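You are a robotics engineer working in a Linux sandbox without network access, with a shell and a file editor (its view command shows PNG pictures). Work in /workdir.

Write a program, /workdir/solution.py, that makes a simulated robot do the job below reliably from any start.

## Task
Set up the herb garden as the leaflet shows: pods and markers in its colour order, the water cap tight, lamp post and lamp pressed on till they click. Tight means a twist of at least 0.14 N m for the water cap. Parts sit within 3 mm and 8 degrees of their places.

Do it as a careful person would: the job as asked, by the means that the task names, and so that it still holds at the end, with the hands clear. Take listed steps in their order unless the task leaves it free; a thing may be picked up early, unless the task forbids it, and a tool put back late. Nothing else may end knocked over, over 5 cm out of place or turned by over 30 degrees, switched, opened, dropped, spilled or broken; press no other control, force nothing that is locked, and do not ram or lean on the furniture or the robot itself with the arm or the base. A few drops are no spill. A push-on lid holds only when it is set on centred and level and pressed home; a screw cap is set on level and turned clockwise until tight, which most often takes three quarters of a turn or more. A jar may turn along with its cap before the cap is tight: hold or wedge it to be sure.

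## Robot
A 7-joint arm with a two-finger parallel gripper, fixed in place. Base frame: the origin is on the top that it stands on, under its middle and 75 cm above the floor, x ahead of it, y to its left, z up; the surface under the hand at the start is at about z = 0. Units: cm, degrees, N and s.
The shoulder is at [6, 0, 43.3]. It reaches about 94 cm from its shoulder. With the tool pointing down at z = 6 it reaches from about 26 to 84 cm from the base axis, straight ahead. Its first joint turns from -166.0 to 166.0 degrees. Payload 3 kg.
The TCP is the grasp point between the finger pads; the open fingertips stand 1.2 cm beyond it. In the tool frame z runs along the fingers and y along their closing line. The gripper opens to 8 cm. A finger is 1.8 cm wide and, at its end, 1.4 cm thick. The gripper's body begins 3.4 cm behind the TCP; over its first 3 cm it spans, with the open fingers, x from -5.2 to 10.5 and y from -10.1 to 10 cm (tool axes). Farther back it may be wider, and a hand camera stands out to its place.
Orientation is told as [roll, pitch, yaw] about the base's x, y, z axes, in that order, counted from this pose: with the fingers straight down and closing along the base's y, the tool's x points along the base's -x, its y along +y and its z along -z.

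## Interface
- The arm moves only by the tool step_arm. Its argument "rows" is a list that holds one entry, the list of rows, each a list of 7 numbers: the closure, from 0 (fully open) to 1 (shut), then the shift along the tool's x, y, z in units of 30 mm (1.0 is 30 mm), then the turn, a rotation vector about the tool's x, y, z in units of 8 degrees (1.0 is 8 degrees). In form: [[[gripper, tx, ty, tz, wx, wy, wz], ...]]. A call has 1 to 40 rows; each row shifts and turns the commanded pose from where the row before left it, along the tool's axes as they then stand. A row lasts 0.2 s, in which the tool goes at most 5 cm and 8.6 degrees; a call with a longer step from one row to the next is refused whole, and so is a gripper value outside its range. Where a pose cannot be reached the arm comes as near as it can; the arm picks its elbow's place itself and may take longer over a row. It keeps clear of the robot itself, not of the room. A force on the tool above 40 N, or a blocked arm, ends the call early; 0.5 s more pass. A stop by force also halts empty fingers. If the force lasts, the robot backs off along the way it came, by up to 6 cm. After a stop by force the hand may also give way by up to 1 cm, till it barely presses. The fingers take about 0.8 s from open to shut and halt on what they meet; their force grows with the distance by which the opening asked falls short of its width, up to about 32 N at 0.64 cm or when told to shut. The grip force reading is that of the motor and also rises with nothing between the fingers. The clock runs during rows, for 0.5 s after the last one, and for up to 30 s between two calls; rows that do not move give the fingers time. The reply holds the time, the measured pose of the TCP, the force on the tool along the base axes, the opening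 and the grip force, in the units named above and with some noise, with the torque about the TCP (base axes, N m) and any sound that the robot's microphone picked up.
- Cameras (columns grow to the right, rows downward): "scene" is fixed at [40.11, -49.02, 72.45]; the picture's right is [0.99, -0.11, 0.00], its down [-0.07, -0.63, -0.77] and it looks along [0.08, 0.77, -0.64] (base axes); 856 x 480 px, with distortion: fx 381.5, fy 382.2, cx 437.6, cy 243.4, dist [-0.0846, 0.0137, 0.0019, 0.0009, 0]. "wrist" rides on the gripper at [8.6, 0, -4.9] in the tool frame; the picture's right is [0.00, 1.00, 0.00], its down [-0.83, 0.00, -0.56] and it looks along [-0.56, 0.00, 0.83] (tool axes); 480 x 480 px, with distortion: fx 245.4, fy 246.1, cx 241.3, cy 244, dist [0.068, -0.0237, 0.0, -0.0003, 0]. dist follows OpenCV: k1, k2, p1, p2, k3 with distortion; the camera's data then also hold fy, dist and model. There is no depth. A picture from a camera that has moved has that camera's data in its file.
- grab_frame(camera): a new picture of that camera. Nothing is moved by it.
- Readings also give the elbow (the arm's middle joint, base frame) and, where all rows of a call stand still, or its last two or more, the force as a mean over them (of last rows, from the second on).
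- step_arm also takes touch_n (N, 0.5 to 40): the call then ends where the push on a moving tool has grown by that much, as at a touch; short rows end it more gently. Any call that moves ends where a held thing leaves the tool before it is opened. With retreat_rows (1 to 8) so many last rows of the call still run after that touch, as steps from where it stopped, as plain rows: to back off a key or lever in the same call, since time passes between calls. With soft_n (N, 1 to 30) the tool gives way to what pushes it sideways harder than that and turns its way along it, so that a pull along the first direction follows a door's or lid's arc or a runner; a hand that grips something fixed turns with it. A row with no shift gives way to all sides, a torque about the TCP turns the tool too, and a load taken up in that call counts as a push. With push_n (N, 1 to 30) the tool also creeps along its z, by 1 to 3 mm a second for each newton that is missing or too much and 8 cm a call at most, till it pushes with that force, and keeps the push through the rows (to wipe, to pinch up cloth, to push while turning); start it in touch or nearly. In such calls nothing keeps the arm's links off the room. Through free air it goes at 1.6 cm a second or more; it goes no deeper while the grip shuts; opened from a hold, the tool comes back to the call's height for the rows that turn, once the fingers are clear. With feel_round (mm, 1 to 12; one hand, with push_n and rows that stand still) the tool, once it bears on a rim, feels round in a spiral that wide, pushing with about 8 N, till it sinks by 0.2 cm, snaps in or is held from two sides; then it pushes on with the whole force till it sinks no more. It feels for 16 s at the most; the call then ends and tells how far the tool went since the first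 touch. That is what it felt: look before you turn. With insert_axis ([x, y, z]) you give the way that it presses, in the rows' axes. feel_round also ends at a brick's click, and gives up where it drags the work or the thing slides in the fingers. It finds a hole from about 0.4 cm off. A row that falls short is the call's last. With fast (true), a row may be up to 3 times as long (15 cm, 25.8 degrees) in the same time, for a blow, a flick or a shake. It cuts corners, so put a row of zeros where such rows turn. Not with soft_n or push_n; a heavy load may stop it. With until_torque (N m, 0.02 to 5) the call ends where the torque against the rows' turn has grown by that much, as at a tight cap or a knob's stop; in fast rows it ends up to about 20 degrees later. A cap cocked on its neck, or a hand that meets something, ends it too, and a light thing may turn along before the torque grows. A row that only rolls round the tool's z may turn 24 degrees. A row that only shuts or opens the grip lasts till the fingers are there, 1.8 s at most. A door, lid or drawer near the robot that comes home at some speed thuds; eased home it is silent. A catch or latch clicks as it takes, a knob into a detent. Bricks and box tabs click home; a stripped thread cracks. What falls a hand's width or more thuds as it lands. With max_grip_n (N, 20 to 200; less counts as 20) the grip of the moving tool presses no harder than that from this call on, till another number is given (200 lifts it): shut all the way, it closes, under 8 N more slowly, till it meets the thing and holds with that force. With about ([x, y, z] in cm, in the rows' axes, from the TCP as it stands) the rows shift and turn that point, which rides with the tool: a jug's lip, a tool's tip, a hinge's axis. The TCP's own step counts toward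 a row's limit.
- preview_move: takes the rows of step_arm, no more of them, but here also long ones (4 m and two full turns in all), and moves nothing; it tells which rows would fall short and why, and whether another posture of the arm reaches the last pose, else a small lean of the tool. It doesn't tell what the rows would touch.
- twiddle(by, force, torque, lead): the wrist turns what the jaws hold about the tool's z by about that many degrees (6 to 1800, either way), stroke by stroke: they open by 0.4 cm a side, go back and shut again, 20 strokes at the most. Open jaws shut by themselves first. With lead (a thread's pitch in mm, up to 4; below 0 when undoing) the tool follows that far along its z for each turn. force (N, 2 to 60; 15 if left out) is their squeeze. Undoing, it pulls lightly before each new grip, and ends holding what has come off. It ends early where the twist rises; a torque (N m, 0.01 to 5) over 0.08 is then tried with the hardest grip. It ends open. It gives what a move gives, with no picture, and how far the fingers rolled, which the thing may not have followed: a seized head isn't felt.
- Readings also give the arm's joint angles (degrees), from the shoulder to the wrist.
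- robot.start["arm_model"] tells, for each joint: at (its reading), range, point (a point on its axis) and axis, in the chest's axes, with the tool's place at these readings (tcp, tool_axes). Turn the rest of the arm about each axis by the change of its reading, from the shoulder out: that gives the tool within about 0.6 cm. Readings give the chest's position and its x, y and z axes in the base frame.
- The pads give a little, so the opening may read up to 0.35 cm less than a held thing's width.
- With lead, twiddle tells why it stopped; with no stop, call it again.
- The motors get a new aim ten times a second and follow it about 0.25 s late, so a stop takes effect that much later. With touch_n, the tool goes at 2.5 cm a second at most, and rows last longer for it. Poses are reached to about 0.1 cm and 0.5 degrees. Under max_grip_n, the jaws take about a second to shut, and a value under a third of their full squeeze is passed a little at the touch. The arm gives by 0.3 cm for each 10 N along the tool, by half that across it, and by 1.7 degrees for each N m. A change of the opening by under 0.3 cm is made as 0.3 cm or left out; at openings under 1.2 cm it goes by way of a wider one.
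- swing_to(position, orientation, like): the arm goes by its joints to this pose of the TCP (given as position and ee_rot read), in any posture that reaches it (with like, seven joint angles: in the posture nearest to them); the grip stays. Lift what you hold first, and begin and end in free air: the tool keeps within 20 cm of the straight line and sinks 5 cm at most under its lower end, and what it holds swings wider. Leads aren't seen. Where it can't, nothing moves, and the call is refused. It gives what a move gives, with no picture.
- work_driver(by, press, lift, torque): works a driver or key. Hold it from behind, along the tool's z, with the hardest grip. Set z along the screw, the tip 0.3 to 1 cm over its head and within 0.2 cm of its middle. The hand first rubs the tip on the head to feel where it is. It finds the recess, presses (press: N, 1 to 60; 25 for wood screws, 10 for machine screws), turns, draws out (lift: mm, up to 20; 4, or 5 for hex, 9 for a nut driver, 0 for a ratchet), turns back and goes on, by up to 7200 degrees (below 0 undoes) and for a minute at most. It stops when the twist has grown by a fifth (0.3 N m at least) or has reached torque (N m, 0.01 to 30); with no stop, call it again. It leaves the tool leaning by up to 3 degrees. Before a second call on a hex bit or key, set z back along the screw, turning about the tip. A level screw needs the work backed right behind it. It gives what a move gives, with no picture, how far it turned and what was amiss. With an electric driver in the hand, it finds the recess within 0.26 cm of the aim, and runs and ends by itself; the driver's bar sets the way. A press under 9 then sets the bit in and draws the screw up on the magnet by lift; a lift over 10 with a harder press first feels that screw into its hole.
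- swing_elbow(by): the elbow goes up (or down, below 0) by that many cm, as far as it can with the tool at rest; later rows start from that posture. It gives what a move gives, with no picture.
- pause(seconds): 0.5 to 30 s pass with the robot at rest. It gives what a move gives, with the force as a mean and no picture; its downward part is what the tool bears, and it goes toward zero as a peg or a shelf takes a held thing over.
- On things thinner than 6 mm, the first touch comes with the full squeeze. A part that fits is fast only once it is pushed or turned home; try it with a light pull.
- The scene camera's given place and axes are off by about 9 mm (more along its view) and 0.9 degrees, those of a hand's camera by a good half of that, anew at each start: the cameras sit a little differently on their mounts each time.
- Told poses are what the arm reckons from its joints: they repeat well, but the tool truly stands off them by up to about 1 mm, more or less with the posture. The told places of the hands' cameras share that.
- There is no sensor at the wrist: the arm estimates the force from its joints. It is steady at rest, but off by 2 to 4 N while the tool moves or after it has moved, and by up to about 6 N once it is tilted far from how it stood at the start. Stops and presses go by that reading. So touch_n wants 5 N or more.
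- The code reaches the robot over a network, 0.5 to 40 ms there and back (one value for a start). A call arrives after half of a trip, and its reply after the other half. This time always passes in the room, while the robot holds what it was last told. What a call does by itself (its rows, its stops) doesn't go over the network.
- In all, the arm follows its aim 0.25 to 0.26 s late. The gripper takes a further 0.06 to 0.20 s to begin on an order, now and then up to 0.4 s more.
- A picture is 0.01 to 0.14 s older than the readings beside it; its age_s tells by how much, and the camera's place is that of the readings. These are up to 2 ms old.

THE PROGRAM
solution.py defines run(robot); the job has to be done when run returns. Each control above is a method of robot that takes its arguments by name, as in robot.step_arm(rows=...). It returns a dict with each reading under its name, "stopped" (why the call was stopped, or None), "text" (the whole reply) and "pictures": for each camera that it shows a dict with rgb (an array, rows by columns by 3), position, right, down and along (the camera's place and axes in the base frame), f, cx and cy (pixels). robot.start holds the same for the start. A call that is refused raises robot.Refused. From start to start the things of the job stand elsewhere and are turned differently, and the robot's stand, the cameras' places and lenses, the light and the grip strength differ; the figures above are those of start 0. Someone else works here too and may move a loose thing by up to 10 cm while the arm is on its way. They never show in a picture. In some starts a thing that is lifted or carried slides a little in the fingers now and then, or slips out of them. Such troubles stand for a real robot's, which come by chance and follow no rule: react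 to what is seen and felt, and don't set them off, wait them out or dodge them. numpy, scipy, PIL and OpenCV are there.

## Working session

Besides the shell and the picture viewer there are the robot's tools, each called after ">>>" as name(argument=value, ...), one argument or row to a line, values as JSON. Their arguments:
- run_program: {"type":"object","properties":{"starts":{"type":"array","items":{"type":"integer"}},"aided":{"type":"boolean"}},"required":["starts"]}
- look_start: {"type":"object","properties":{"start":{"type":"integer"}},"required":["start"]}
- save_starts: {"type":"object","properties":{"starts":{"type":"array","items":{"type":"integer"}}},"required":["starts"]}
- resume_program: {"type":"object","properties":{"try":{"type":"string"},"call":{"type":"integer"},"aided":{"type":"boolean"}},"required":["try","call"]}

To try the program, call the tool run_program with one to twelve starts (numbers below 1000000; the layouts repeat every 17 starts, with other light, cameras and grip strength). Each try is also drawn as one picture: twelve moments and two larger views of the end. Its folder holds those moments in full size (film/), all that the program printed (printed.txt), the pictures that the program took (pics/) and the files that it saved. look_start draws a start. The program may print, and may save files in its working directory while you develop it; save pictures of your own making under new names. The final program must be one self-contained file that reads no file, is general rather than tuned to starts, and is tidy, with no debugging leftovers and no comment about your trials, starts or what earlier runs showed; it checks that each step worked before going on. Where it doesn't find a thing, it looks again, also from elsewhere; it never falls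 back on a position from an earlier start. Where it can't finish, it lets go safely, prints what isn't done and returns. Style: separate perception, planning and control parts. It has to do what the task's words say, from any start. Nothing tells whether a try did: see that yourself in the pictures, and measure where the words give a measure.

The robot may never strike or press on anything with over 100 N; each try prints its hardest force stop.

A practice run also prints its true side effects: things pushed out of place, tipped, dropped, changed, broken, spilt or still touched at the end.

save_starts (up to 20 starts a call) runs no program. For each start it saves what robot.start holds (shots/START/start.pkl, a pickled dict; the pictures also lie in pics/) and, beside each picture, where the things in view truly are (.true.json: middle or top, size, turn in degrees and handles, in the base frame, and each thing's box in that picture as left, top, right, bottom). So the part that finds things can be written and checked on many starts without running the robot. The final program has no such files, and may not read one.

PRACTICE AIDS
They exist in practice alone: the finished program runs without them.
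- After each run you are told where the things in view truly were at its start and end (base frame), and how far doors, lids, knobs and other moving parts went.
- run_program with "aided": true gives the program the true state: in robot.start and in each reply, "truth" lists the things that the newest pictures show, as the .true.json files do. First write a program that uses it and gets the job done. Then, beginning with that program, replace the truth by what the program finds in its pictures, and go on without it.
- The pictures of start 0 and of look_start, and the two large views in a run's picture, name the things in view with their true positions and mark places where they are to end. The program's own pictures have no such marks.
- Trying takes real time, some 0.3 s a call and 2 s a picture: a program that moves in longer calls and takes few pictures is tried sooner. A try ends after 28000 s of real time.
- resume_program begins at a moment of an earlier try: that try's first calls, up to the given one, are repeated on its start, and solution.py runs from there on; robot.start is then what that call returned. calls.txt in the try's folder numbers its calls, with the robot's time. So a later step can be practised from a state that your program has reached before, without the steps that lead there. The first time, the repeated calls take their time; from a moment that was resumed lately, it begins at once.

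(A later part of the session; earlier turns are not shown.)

View /workdir/tmp/a.png

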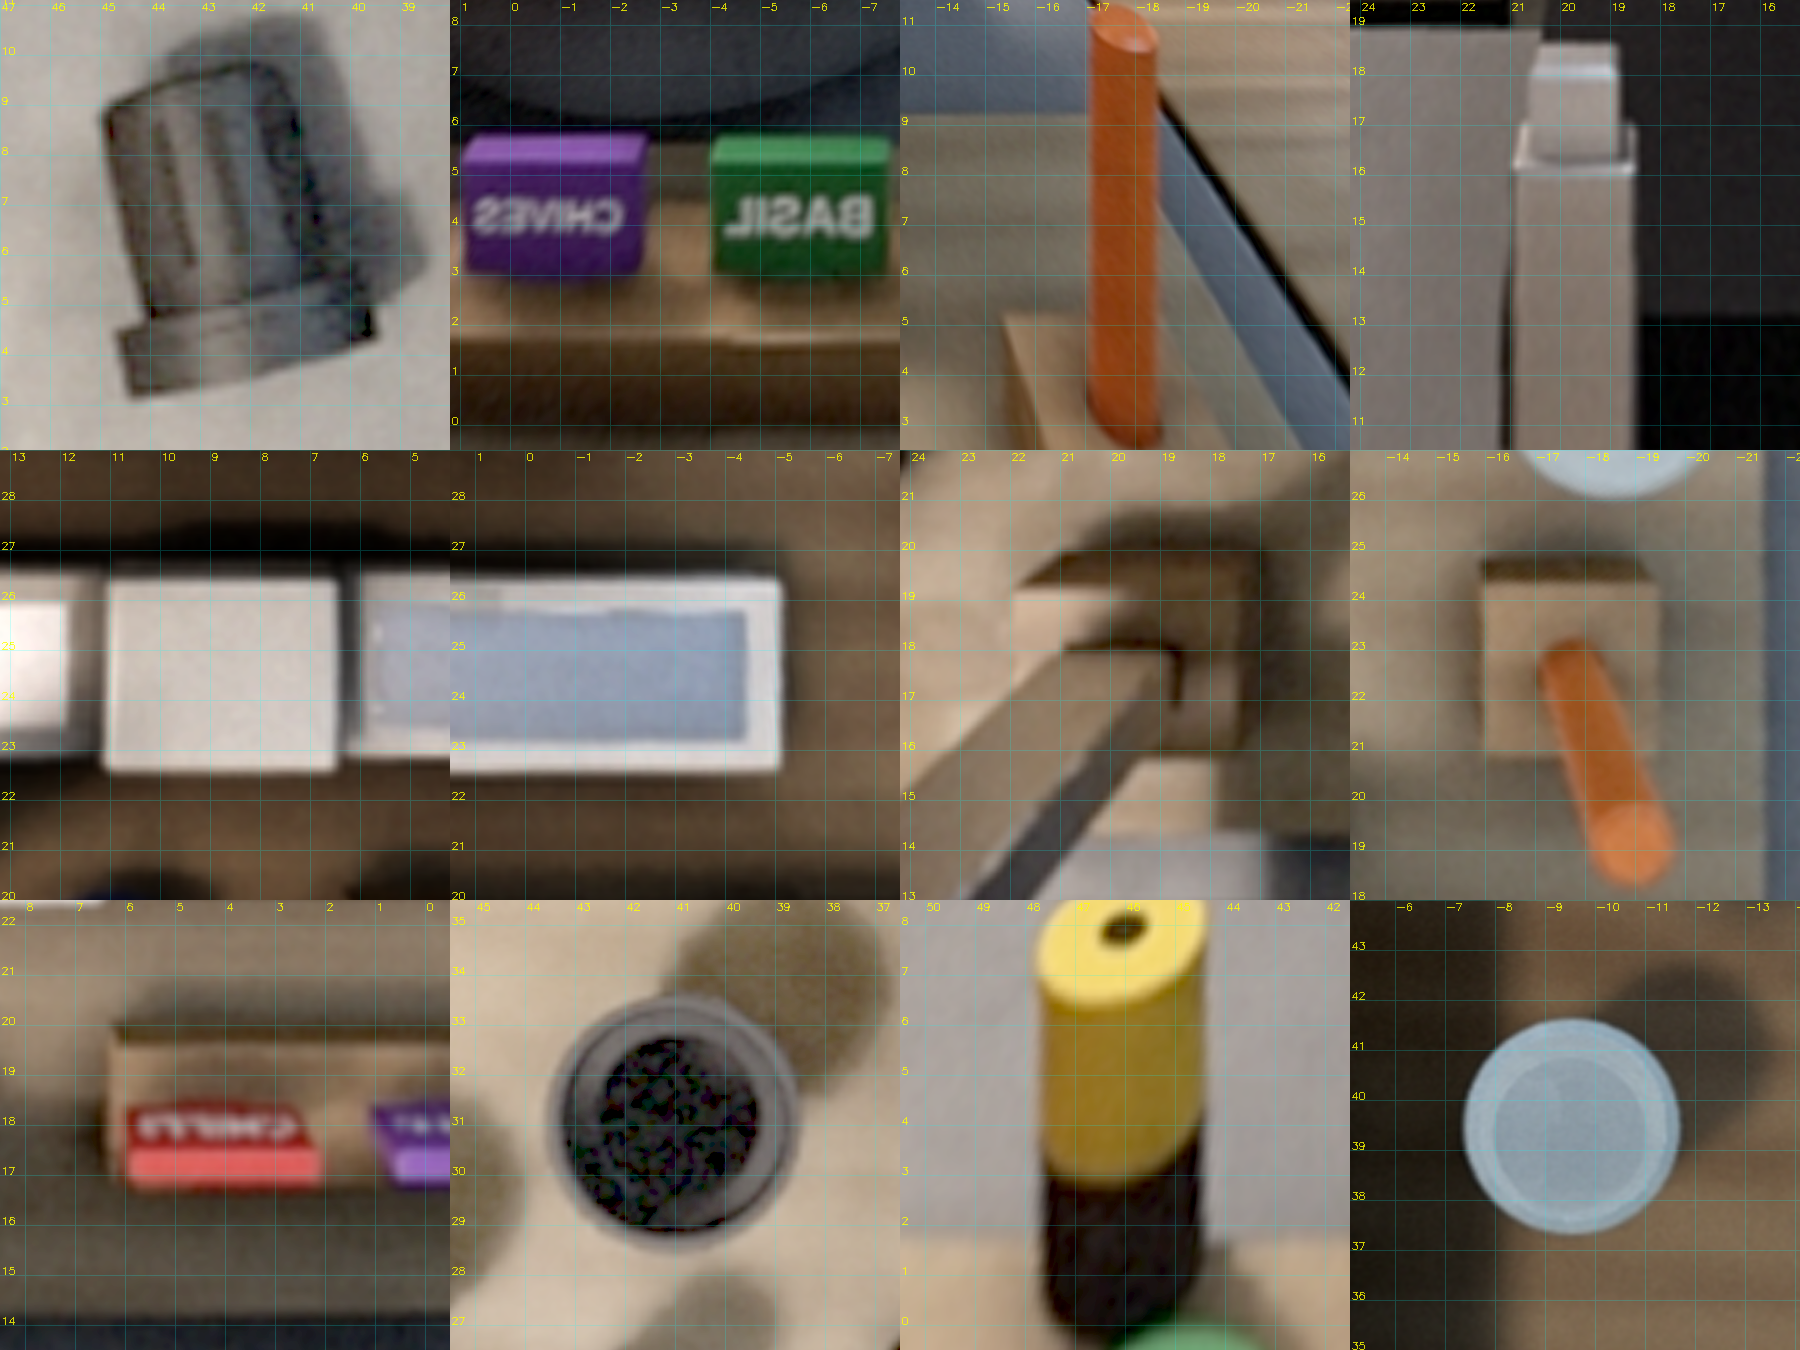

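```bash
cd /workdir
mkdir -p src; cat > src/00_head.py <<'EOF'
"""Sets up the herb garden: net pots, pods, domes, markers, float gauge, water cap, lamp post, lamp.

Parts of this file: geometry, the robot's model, the kit's model, perception, planning, control, the job.
Lengths are in cm and angles in degrees; poses are in the robot's base frame unless said otherwise.
"""
import itertools
from dataclasses import dataclass, field

import cv2
import numpy as np
from scipy.optimize import least_squares
from scipy.spatial.transform import Rotation

EOF
cat > src/10_geometry.py <<'EOF'

# ======================================================================================
# Geometry
# ======================================================================================

X, Y, Z = np.eye(3)


def unit(v):
    v = np.asarray(v, float)
    return v / np.maximum(np.linalg.norm(v, axis=-1, keepdims=True), 1e-12)


def about(axis, degrees):
    """Rotation matrices about the coordinate axis 0, 1 or 2."""
    a = np.radians(np.asarray(degrees, float))
    i, j = (axis + 1) % 3, (axis + 2) % 3
    R = np.zeros(a.shape + (3, 3))
    R[..., axis, axis] = 1
    R[..., i, i] = R[..., j, j] = np.cos(a)
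    R[..., j, i] = np.sin(a)
    R[..., i, j] = -np.sin(a)
    return R


def turn(vector):
    """Rotation matrix of a rotation vector in degrees."""
    return Rotation.from_rotvec(np.radians(vector)).as_matrix()


def turn_of(R):
    return np.degrees(Rotation.from_matrix(R).as_rotvec())


def angle_between(a, b):
    return np.degrees(np.arccos(np.clip(np.dot(unit(a), unit(b)), -1, 1)))


def turn_onto(a, b):
    """The shortest rotation that takes the direction a to the direction b."""
    axis = np.cross(a, b)
    if np.linalg.norm(axis) < 1e-9:
        axis = np.cross(a, X if abs(unit(a)[0]) < 0.9 else Y)
    return turn(unit(axis) * angle_between(a, b))


class Pose:
    def __init__(self, p=(0, 0, 0), R=None):
        self.p = np.array(p, float)
        self.R = np.eye(3) if R is None else np.array(R, float)

    def __mul__(self, other):
        return Pose(self.p + self.R @ other.p, self.R @ other.R)

    def __call__(self, points):
        return np.asarray(points, float) @ self.R.T + self.p

    def inv(self):
        return Pose(-self.R.T @ self.p, self.R.T)

    def moved(self, shift):
        return Pose(self.p + shift, self.R)

    def turned(self, R, centre=None):
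        centre = self.p if centre is None else centre
        return Pose(centre + R @ (self.p - centre), R @ self.R)

    def toward(self, other, share):
        return Pose(self.p + share * (other.p - self.p), turn(share * turn_of(other.R @ self.R.T)) @ self.R)

    def gap_to(self, other):
        return np.linalg.norm(other.p - self.p), np.linalg.norm(turn_of(self.R.T @ other.R))


@dataclass
class Solid:
    """A box, or a cylinder round its z, with half sizes and rounded edges."""
    pose: Pose
    half: np.ndarray
    round: bool = False
    fillet: float = 0.0

    def placed(self, pose):
        return Solid(pose * self.pose, self.half, self.round, self.fillet)

    def skin(self, step):
        hx, hy, hz = self.half
        if self.round:
            return self.pose(lathe_skin([(0, -hz), (hx, -hz), (hx, hz), (0, hz)], step))
        return self.pose(loft_skin([(-hx, hx, -hy, hy, -hz), (-hx, hx, -hy, hy, hz)], step))


def box(x0, x1, y0, y1, z0, z1, fillet=0.0):
    low, high = np.array([x0, y0, z0], float), np.array([x1, y1, z1], float)
    return Solid(Pose((low + high) / 2), (high - low) / 2, False, fillet)


def cylinder(radius, z0, z1, x=0.0, y=0.0):
    return Solid(Pose((x, y, (z0 + z1) / 2)), np.array([radius, radius, (z1 - z0) / 2]), True)


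def spaced(a, b, step):
    a, b = np.asarray(a, float), np.asarray(b, float)
    return np.linspace(a, b, int(np.ceil(np.max(np.abs(b - a)) / step - 1e-9)) + 1)


def loft_skin(sections, step):
    """Surface points of a body given by rectangles (x0, x1, y0, y1, z)."""
    layers = np.vstack([spaced(a, b, step) for a, b in zip(sections, sections[1:])])
    points = []
    for k, (x0, x1, y0, y1, z) in enumerate(layers):
        grid = np.stack(np.meshgrid(spaced(x0, x1, step), spaced(y0, y1, step), [z]), -1)[:, :, 0]
        if 0 < k < len(layers) - 1:
            grid = np.vstack([grid[0], grid[-1], grid[1:-1, 0], grid[1:-1, -1]])
        points.append(grid.reshape(-1, 3))
    return np.vstack(points)


def ring(radius, z, count):
    a = np.arange(count) * 2 * np.pi / count
    return np.c_[radius * np.cos(a), radius * np.sin(a), np.full(count, float(z))]


def lathe_skin(profile, step):
    """Surface points of a body turned from a profile of (radius, z)."""
    line = np.vstack([spaced(a, b, step) for a, b in zip(profile, profile[1:])])
    return np.vstack([ring(r, z, int(np.ceil(2 * np.pi * r / step)) + 1) for r, z in line])


class Cloud:
    """Surface points in small bunches, so that far bunches can be skipped."""

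    def __init__(self, points, cell=2.6):
        keys = np.unique(np.floor(points / cell), axis=0, return_inverse=True)[1].ravel()
        bunches = [points[keys == k] for k in range(keys.max() + 1)]
        size = 24
        bunches = [np.resize(b[i:i + size], (size, 3)) for b in bunches for i in range(0, len(b), size)]
        self.points = np.array(bunches)
        self.centres = (self.points.min(1) + self.points.max(1)) / 2
        self.radii = np.linalg.norm(self.points - self.centres[:, None], axis=2).max(1)
        self.middle = self.centres.mean(0)
        self.reach = (np.linalg.norm(self.centres - self.middle, axis=1) + self.radii).max()


class Obstacles:
    """Signed distances to a set of solids."""

    def __init__(self, solids):
        self.p = np.array([s.pose.p for s in solids]).reshape(-1, 3)
        self.R = np.array([s.pose.R for s in solids]).reshape(-1, 3, 3)
        self.fillet = np.array([s.fillet for s in solids], float)
        self.half = np.array([s.half for s in solids]).reshape(-1, 3) - self.fillet[:, None]
        self.round = np.array([s.round for s in solids], bool)

    def distance_to(self, index, points):
        """Distances of points[i, j] from the solid index[i]."""
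        local = np.abs((points - self.p[index, None]) @ self.R[index])
        rounds = self.round[index]
        local[rounds, :, 0] = np.hypot(local[rounds, :, 0], local[rounds, :, 1])
        local[rounds, :, 1] = 0
        local -= self.half[index, None]
        x, y, z = local[..., 0], local[..., 1], local[..., 2]
        outside = np.sqrt(np.maximum(x, 0) ** 2 + np.maximum(y, 0) ** 2 + np.maximum(z, 0) ** 2)
        return outside + np.minimum(np.maximum(np.maximum(x, y), z), 0) - self.fillet[index, None]

    def distances(self, points):
        """Distances (solids by points)."""
        return self.distance_to(np.arange(len(self.p)), np.reshape(points, (1, -1, 3)))

    def distance(self, points):
        points = np.asarray(points, float)
        return self.distances(points).min(0, initial=99.0).reshape(points.shape[:-1])

    def clearance(self, cloud, p, R, cap):
        """The least distance of a cloud at each of the poses (p, R); at most cap."""
        least = np.full(len(p), float(cap))
        for start in range(0, len(p), 64):
            pp, RR = p[start:start + 64], R[start:start + 64]
            solid, pose = np.nonzero(self.distances(pp + RR @ cloud.middle) < cloud.reach + cap)
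            RT = RR.transpose(0, 2, 1)
            rough = self.distance_to(solid, (cloud.centres @ RT + pp[:, None])[pose])
            np.minimum.at(least, start + pose, (rough + cloud.radii).min(1, initial=cap))
            pair, bunch = np.nonzero((rough - cloud.radii < least[start + pose, None])
                                     & (least[start + pose, None] > 0))
            solid, pose = solid[pair], pose[pair]
            fine = self.distance_to(solid, cloud.points[bunch] @ RT[pose] + pp[pose, None])
            np.minimum.at(least, start + pose, fine.min(1, initial=cap))
        return least


def stacked(poses):
    return np.array([t.p for t in poses]).reshape(-1, 3), np.array([t.R for t in poses]).reshape(-1, 3, 3)

EOF
cat > src/20_robot_model.py <<'EOF'

# ======================================================================================
# The robot's model: kinematics and shape
# ======================================================================================

DOWN = np.diag([-1.0, 1.0, -1.0])           # the tool's axes at orientation [0, 0, 0]
SHOULDER = np.array([6.0, 0.0, 43.3])
UPPER_ARM = np.array([8.25, 0.0, 31.6])
FOREARM = np.array([-8.25, 0.0, 38.4])
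WRIST = np.array([-8.8, 0.0, 20.7])
JOINT_RANGE = np.array([[-164, 164], [-99, 99], [-164, 164], [6, 174], [-164, 164], [-33, 179], [-209, 119.0]])
CAMERA = Pose((8.6, 0, -4.9), np.array([[0, 1, 0], [-0.826, 0, -0.5636], [-0.5636, 0, 0.826]]).T)
PAD_MIDDLE, PAD_HALF, TIP = 0.4, 0.8, 1.2   # along the tool's z
FULL_OPENING = 8.0
STAND = [box(-22, 14.7, -13.1, 21.8, 6.6, 10.0), cylinder(10, 0, 7, 4, 0), box(-10, 7, -10, 10, 10, 14),
         cylinder(7.1, 10, 50, 6, 0), cylinder(5.5, 10, 120, -14, 16)]

FOREARM_BALLS = np.array([[0, 0, -33, 7], [0, 0, -26, 6.5], [0, 0, -20, 6.3], [0, 4, -16, 5.5],
                          [0, 8, -11, 4.5], [0, 8, -5, 4.7], [0, 7, 0, 5.5]])
WRIST_BALLS = np.array([[0, -1, 0, 5.8], [-4.4, 0, 0, 5.5], [-8.8, 0, 2, 4.9], [-8.8, 0, -3.5, 5.3]])
# Points of the hand (tool frame), and how far the arm's own control keeps them from its first axis.
KEPT_OFF = np.array([[8.7, 0, -5.9, 11.9], [-4.1, 0, -6.2, 10.95], [0, 7.5, -6.5, 11.5], [0, -7.5, -6.5, 11.5],
                     [0, 0, -6.5, 11.5], [0, 0, -13, 12.5], [0, -6, -12.5, 11.5]])


def link_frames(q):
    """The links' axes, the elbow, the wrist and the TCP at the joint angles q (rows of seven)."""
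    q = np.asarray(q, float)
    R = [about(2, q[..., 0])]
    for k in range(1, 7):
        R.append(R[-1] @ about(1 if k % 2 else 2, q[..., k]))
    elbow = SHOULDER + R[2] @ UPPER_ARM
    wrist = elbow + R[3] @ FOREARM
    return R, elbow, wrist, wrist + R[5] @ WRIST


def tool_at(q):
    R, _, _, tcp = link_frames(q)
    return Pose(tcp, R[6])


def postures(tool, step=4.0):
    """The joint angles that reach a pose, sampled along the last joint."""
    q7 = np.arange(JOINT_RANGE[6, 0] + 1, JOINT_RANGE[6, 1], step)
    R6 = tool.R @ about(2, -q7)
    reach = tool.p - R6 @ WRIST - SHOULDER
    a, b = np.linalg.norm(UPPER_ARM), np.linalg.norm(FOREARM)
    bend = ((reach ** 2).sum(1) - a * a - b * b) / (2 * a * b)
    q4 = np.degrees(np.arccos(np.clip(bend, -1, 1)) + np.arctan2(UPPER_ARM[0], UPPER_ARM[2])
                    - np.arctan2(FOREARM[0], FOREARM[2]))
    in4 = UPPER_ARM @ about(1, q4) + FOREARM
    in6 = np.einsum('nij,ni->nj', R6, reach)
    slant = in4[:, 2] / np.hypot(in6[:, 0], in6[:, 2])
    solvable = (abs(bend) < 1) & (abs(slant) < 1)
    found = []
    for flip in (1, -1):
        q6 = np.degrees(flip * np.arccos(np.clip(slant, -1, 1)) - np.arctan2(in6[:, 0], in6[:, 2]))
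        q6 = (q6 + 107) % 360 - 107
        R5 = R6 @ about(1, -q6)
        in5 = np.einsum('nij,ni->nj', R5, reach) * np.sign(in4[:, :1])
        q5 = np.degrees(np.arctan2(-in5[:, 1], in5[:, 0]))
        R3 = R5 @ about(2, -q5) @ about(1, -q4)
        for lean in (1, -1):
            q1 = np.degrees(np.arctan2(lean * R3[:, 1, 2], lean * R3[:, 0, 2]))
            q2 = lean * np.degrees(np.arccos(np.clip(R3[:, 2, 2], -1, 1)))
            q3 = np.degrees(np.arctan2(lean * R3[:, 2, 1], -lean * R3[:, 2, 0]))
            found.append(np.c_[q1, q2, q3, q4, q5, q6, q7][solvable])
    found = np.vstack(found)
    return found[joint_room(found) > 0]


def joint_room(q):
    return np.minimum(q - JOINT_RANGE[:, 0], JOINT_RANGE[:, 1] - q).min(-1)


def arm_balls(q):
    """Centres (postures by balls) and radii of balls that enclose the forearm and the wrist."""
    R, _, wrist, _ = link_frames(q)
    centres = [balls[:, :3] @ R[k].transpose(0, 2, 1) + wrist[:, None]
               for k, balls in ((4, FOREARM_BALLS), (5, WRIST_BALLS))]
    return np.concatenate(centres, 1), np.r_[FOREARM_BALLS[:, 3], WRIST_BALLS[:, 3]]


def off_axis(points):
    return np.hypot(points[..., 0] - SHOULDER[0], points[..., 1] - SHOULDER[1])


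def body_room(p, R):
    """How much nearer to the robot's body the hand may come at the poses (p, R)."""
    return (off_axis(KEPT_OFF[:, :3] @ R.transpose(0, 2, 1) + p[:, None]) - KEPT_OFF[:, 3]).min(1)


def hand_skin(step):
    camera = Solid(Pose((8.65, 0, -5.95), CAMERA.R), np.array([1.35, 1.35, 1.35]))
    stalk = Solid(Pose((4.9, 0, -7.7), about(1, -22)), np.array([2.7, 0.6, 0.6]))
    return np.vstack([
        loft_skin([(-1.9, 1.9, -9.5, 9.5, -3.4), (-2.15, 2.15, -10.1, 10.1, -5), (-2.8, 2.8, -10.3, 10.1, -10.3)], step),
        box(-5.2, -2.5, -1.5, 1.5, -8.0, -4.5).skin(step), camera.skin(step), stalk.skin(step),
        lathe_skin([(3.2, -9), (3.2, -10), (4.4, -11.2), (4.4, -17)], step),
        box(-3.2, 3.2, -9.3, -3, -15, -10.5).skin(1.5 * step), box(-1, 1, 4, 10, -11.8, -10).skin(step)])


def finger_skin(opening, step=0.3):
    y = opening / 2
    finger = loft_skin([(-0.9, 0.9, y, y + 1.4, TIP), (-0.9, 0.9, y, y + 1.4, -0.5),
                        (-1.05, 1.05, y + 0.7, y + 2.5, -2.2), (-1.2, 1.2, y + 1.0, y + 2.5, -3.4)], step)
    return np.vstack([finger, finger * [1, -1, 1]])


HAND = Cloud(hand_skin(0.55))

EOF
cat > tmp/tight.py <<'EOF'
import time,sys
for f in ('00_head','10_geometry','20_robot_model'): exec(open(f'src/{f}.py').read())
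np.set_printoptions(suppress=True,linewidth=160,precision=2)
print(HAND.points.shape)
def world(dy,stage,lamp=True):
    S=dict(table=box(-30,70,-60,100,-5,0),board=box(13,65,-22.3+dy,53.7+dy,0,1.2),trough=box(29.7,42.7,-3.3+dy,34.7+dy,0,8.8,0.5),neck=cylinder(1.4,8.8,10.1,33.8,1.2+dy),
      rack=box(16.5,19.5,-13.3+dy,6.7+dy,1.2,2.9),ph=box(15.7,19.3,17.4+dy,22+dy,1.2,3.6),gh=box(20.8,24.2,-19.5+dy,-16.1+dy,1.2,3.6))
    for i,s in enumerate(STAND): S[f'stand{i}']=s
    if stage>=5:
        for i in range(4): S[f'pot{i}']=cylinder(2.6,8.8,10.2,36,30.5-7.2*i+dy); S[f'dome{i}']=cylinder(2.2,8.8,13.7,36,30.5-7.2*i+dy)
    if stage>5:
        for i in range(4): S[f'mk{i}']=box(31,31.6,28.7-7.2*i+dy,32.3-7.2*i+dy,8.8,11.2)
    if stage<5:
        for i in range(4): S[f'mk{i}']=box(17.7,18.3,-12.6+5*i+dy,-9+5*i+dy,3,5.4)
    if stage<6: S['gauge']=cylinder(.6,1.2,11.2,22.5,-17.8+dy)
    else: S['gauge']=cylinder(.6,1.2,11.5,40.2,1.2+dy)
    if stage<7: S['cap']=cylinder(1.8,1.2,3.1,17.5,11.2+dy)
    if stage<=8: S['post']=box(16.75,18.25,18.45+dy,20.95+dy,1.2,18)
    else: S['post']=box(40,41.6,18.45+dy,20.95+dy,8,23.6)
    if lamp: S['bar']=box(22.5,26.5,-5.3+dy,22.7+dy,1.2,2.6); S['hub']=box(22.5,26.5,6.4+dy,11+dy,1.2,3.9)
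    return S
def overlap(t,ctr,axis_u,uh,z0,z1):
    g=np.stack(np.meshgrid(np.linspace(-.8,.8,9),[0],np.linspace(-.35,1.15,9)),-1).reshape(-1,3); w=t(g)
    return ((abs((w-ctr)@axis_u)<=uh)&(w[:,2]>z0)&(w[:,2]<z1)).mean()*1.8*1.7
def best(S,cands,opening,show=2):
    O=Obstacles(list(S.values())); p,R=stacked([c[0] for c in cands]); br=body_room(p,R); idx=np.nonzero(br>0)[0]
    if not len(idx): print('    none'); return
    F=Cloud(finger_skin(opening))
    c=np.minimum(O.clearance(HAND,p[idx],R[idx],2),O.clearance(F,p[idx],R[idx],2)+0.3)
    k=0
    for j in np.argsort(-c)[:200]:
        t=cands[idx[j]][0]; Q=postures(t)
        if not len(Q): continue
        ctr,rad=arm_balls(Q); ok=(O.distance(ctr)-rad).min(1)>1.5
        if not ok.any(): continue
        d=O.distances(t(np.vstack([HAND.points.reshape(-1,3),finger_skin(opening)]))).min(1)
        print('   ',round(c[j],2),'body',round(br[idx[j]],2),cands[idx[j]][1],t.p,[(list(S)[i],round(float(d[i]),2)) for i in np.argsort(d)[:3]],'jr',joint_room(Q[ok]).max().round())
        k+=1
        if k>=show: break
if __name__=='__main__':
  for dy in (0,5):
    for i in range(4):
        y=-10.8+5*i+dy
        for name,yaw,ths in(('in',0,range(0,62,2)),('out',180,range(-10,40,1))):
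            print('marker',dy,y,name); C=[]
            for th in ths:
                R=about(1,th)@about(2,yaw)@DOWN
                for x in np.arange(17.2,18.9,.1):
                    for z in np.arange(4.8,6.2,.1):
                        t=Pose((x,y,z),R); o=overlap(t,np.array([18,y,0]),X,.3,3,5.4)
                        if .4<o<.55: C.append((t,(th,round(float(o),2))))
            best(world(dy,5),C,4.0,1)
EOF
time python3 tmp/tight.py
```

```text
(230, 24, 3)
marker 0 -10.8 in
    0.28 body 0.02 (18, 0.42) [ 17.5 -10.8   5.9] [('gauge', 0.28), ('rack', 1.58), ('stand0', 1.98)] jr 22.0
marker 0 -10.8 out
    1.06 body 1.65 (10, 0.45) [ 17.6 -10.8   6. ] [('stand0', 1.06), ('gauge', 1.08), ('rack', 1.76)] jr 17.0
marker 0 -5.800000000000001 in
    1.26 body 1.15 (52, 0.45) [18.4 -5.8  6. ] [('gauge', 1.26), ('trough', 1.39), ('rack', 1.65)] jr 22.0
marker 0 -5.800000000000001 out
    1.48 body 0.03 (14, 0.42) [17.8 -5.8  6.1] [('stand0', 1.48), ('gauge', 1.57), ('trough', 1.71)] jr 17.0
marker 0 -0.8000000000000007 in
    0.53 body 0.02 (52, 0.42) [18.6 -0.8  5.9] [('trough', 0.53), ('neck', 1.08), ('rack', 1.55)] jr 21.0
marker 0 -0.8000000000000007 out
    0.15 body 1.19 (39, 0.45) [17.4 -0.8  4.8] [('trough', 0.15), ('bar', 0.38), ('rack', 0.4)] jr 12.0
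marker 0 4.199999999999999 in
marker 0 4.199999999999999 out
    0.26 body 0.01 (14, 0.45) [18.6  4.2  5.8] [('trough', 0.26), ('stand0', 1.38), ('rack', 1.52)] jr 17.0
marker 5 -5.800000000000001 in
    -0.3 body 2.48 (60, 0.42) [18.4 -5.8  6. ] [('gauge', -0.3), ('trough', 1.04), ('rack', 1.72)] jr 27.0
marker 5 -5.800000000000001 out
    0.49 body 0.03 (14, 0.42) [17.8 -5.8  6.1] [('gauge', 0.49), ('stand0', 1.48), ('rack', 1.82)] jr 17.0
marker 5 -0.8000000000000007 in
    1.26 body 0.02 (52, 0.42) [18.6 -0.8  5.9] [('trough', 1.26), ('gauge', 1.26), ('rack', 1.55)] jr 21.0
marker 5 -0.8000000000000007 out
    1.24 body 0.55 (34, 0.45) [17.4 -0.8  5.4] [('rack', 1.0), ('trough', 1.24), ('gauge', 1.3)] jr 10.0
marker 5 4.199999999999999 in
    1.45 body 0.03 (48, 0.42) [18.6  4.2  6. ] [('trough', 1.45), ('rack', 1.63), ('neck', 2.04)] jr 19.0
marker 5 4.199999999999999 out
    0.26 body 0.01 (14, 0.45) [18.6  4.2  5.8] [('trough', 0.26), ('stand0', 1.38), ('rack', 1.52)] jr 17.0
marker 5 9.2 in
    2.0 body 0.13 (32, 0.45) [18.   9.2  6.1] [('rack', 1.71), ('stand0', 2.17), ('cap', 2.39)] jr 11.0
marker 5 9.2 out
    1.29 body 1.67 (13, 0.42) [17.6  9.2  6.1] [('trough', 1.29), ('stand0', 1.36), ('rack', 1.83)] jr 18.0
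real	0m22.653s
user	0m21.943s
sys	0m0.503s
```

```bash
cd /workdir; ls; ls src tmp runs; wc -l src/* *.py
```

```text
ex2.py
ex3.py
ex4.py
ex5.py
ex_base.py
fit0.py
kin.py
mont.py
olib.py
pics
runs
shots
solution.py
src
start0
tmp
runs:
002_start0
003_start2
004_start2
005_start2
006_start2

src:
00_head.py
10_geometry.py
20_robot_model.py

tmp:
a.png
b.png
he0.npy
he2.npy
sc0.png
sc12.png
sc16.png
sc4.png
sc8.png
tight.py
wr0.png
wr12.png
wr6.png
   13 src/00_head.py
  193 src/10_geometry.py
  111 src/20_robot_model.py
   27 ex2.py
   33 ex3.py
   17 ex4.py
   24 ex5.py
   43 ex_base.py
   59 fit0.py
   37 kin.py
   20 mont.py
   41 olib.py
  104 solution.py
  722 total
```

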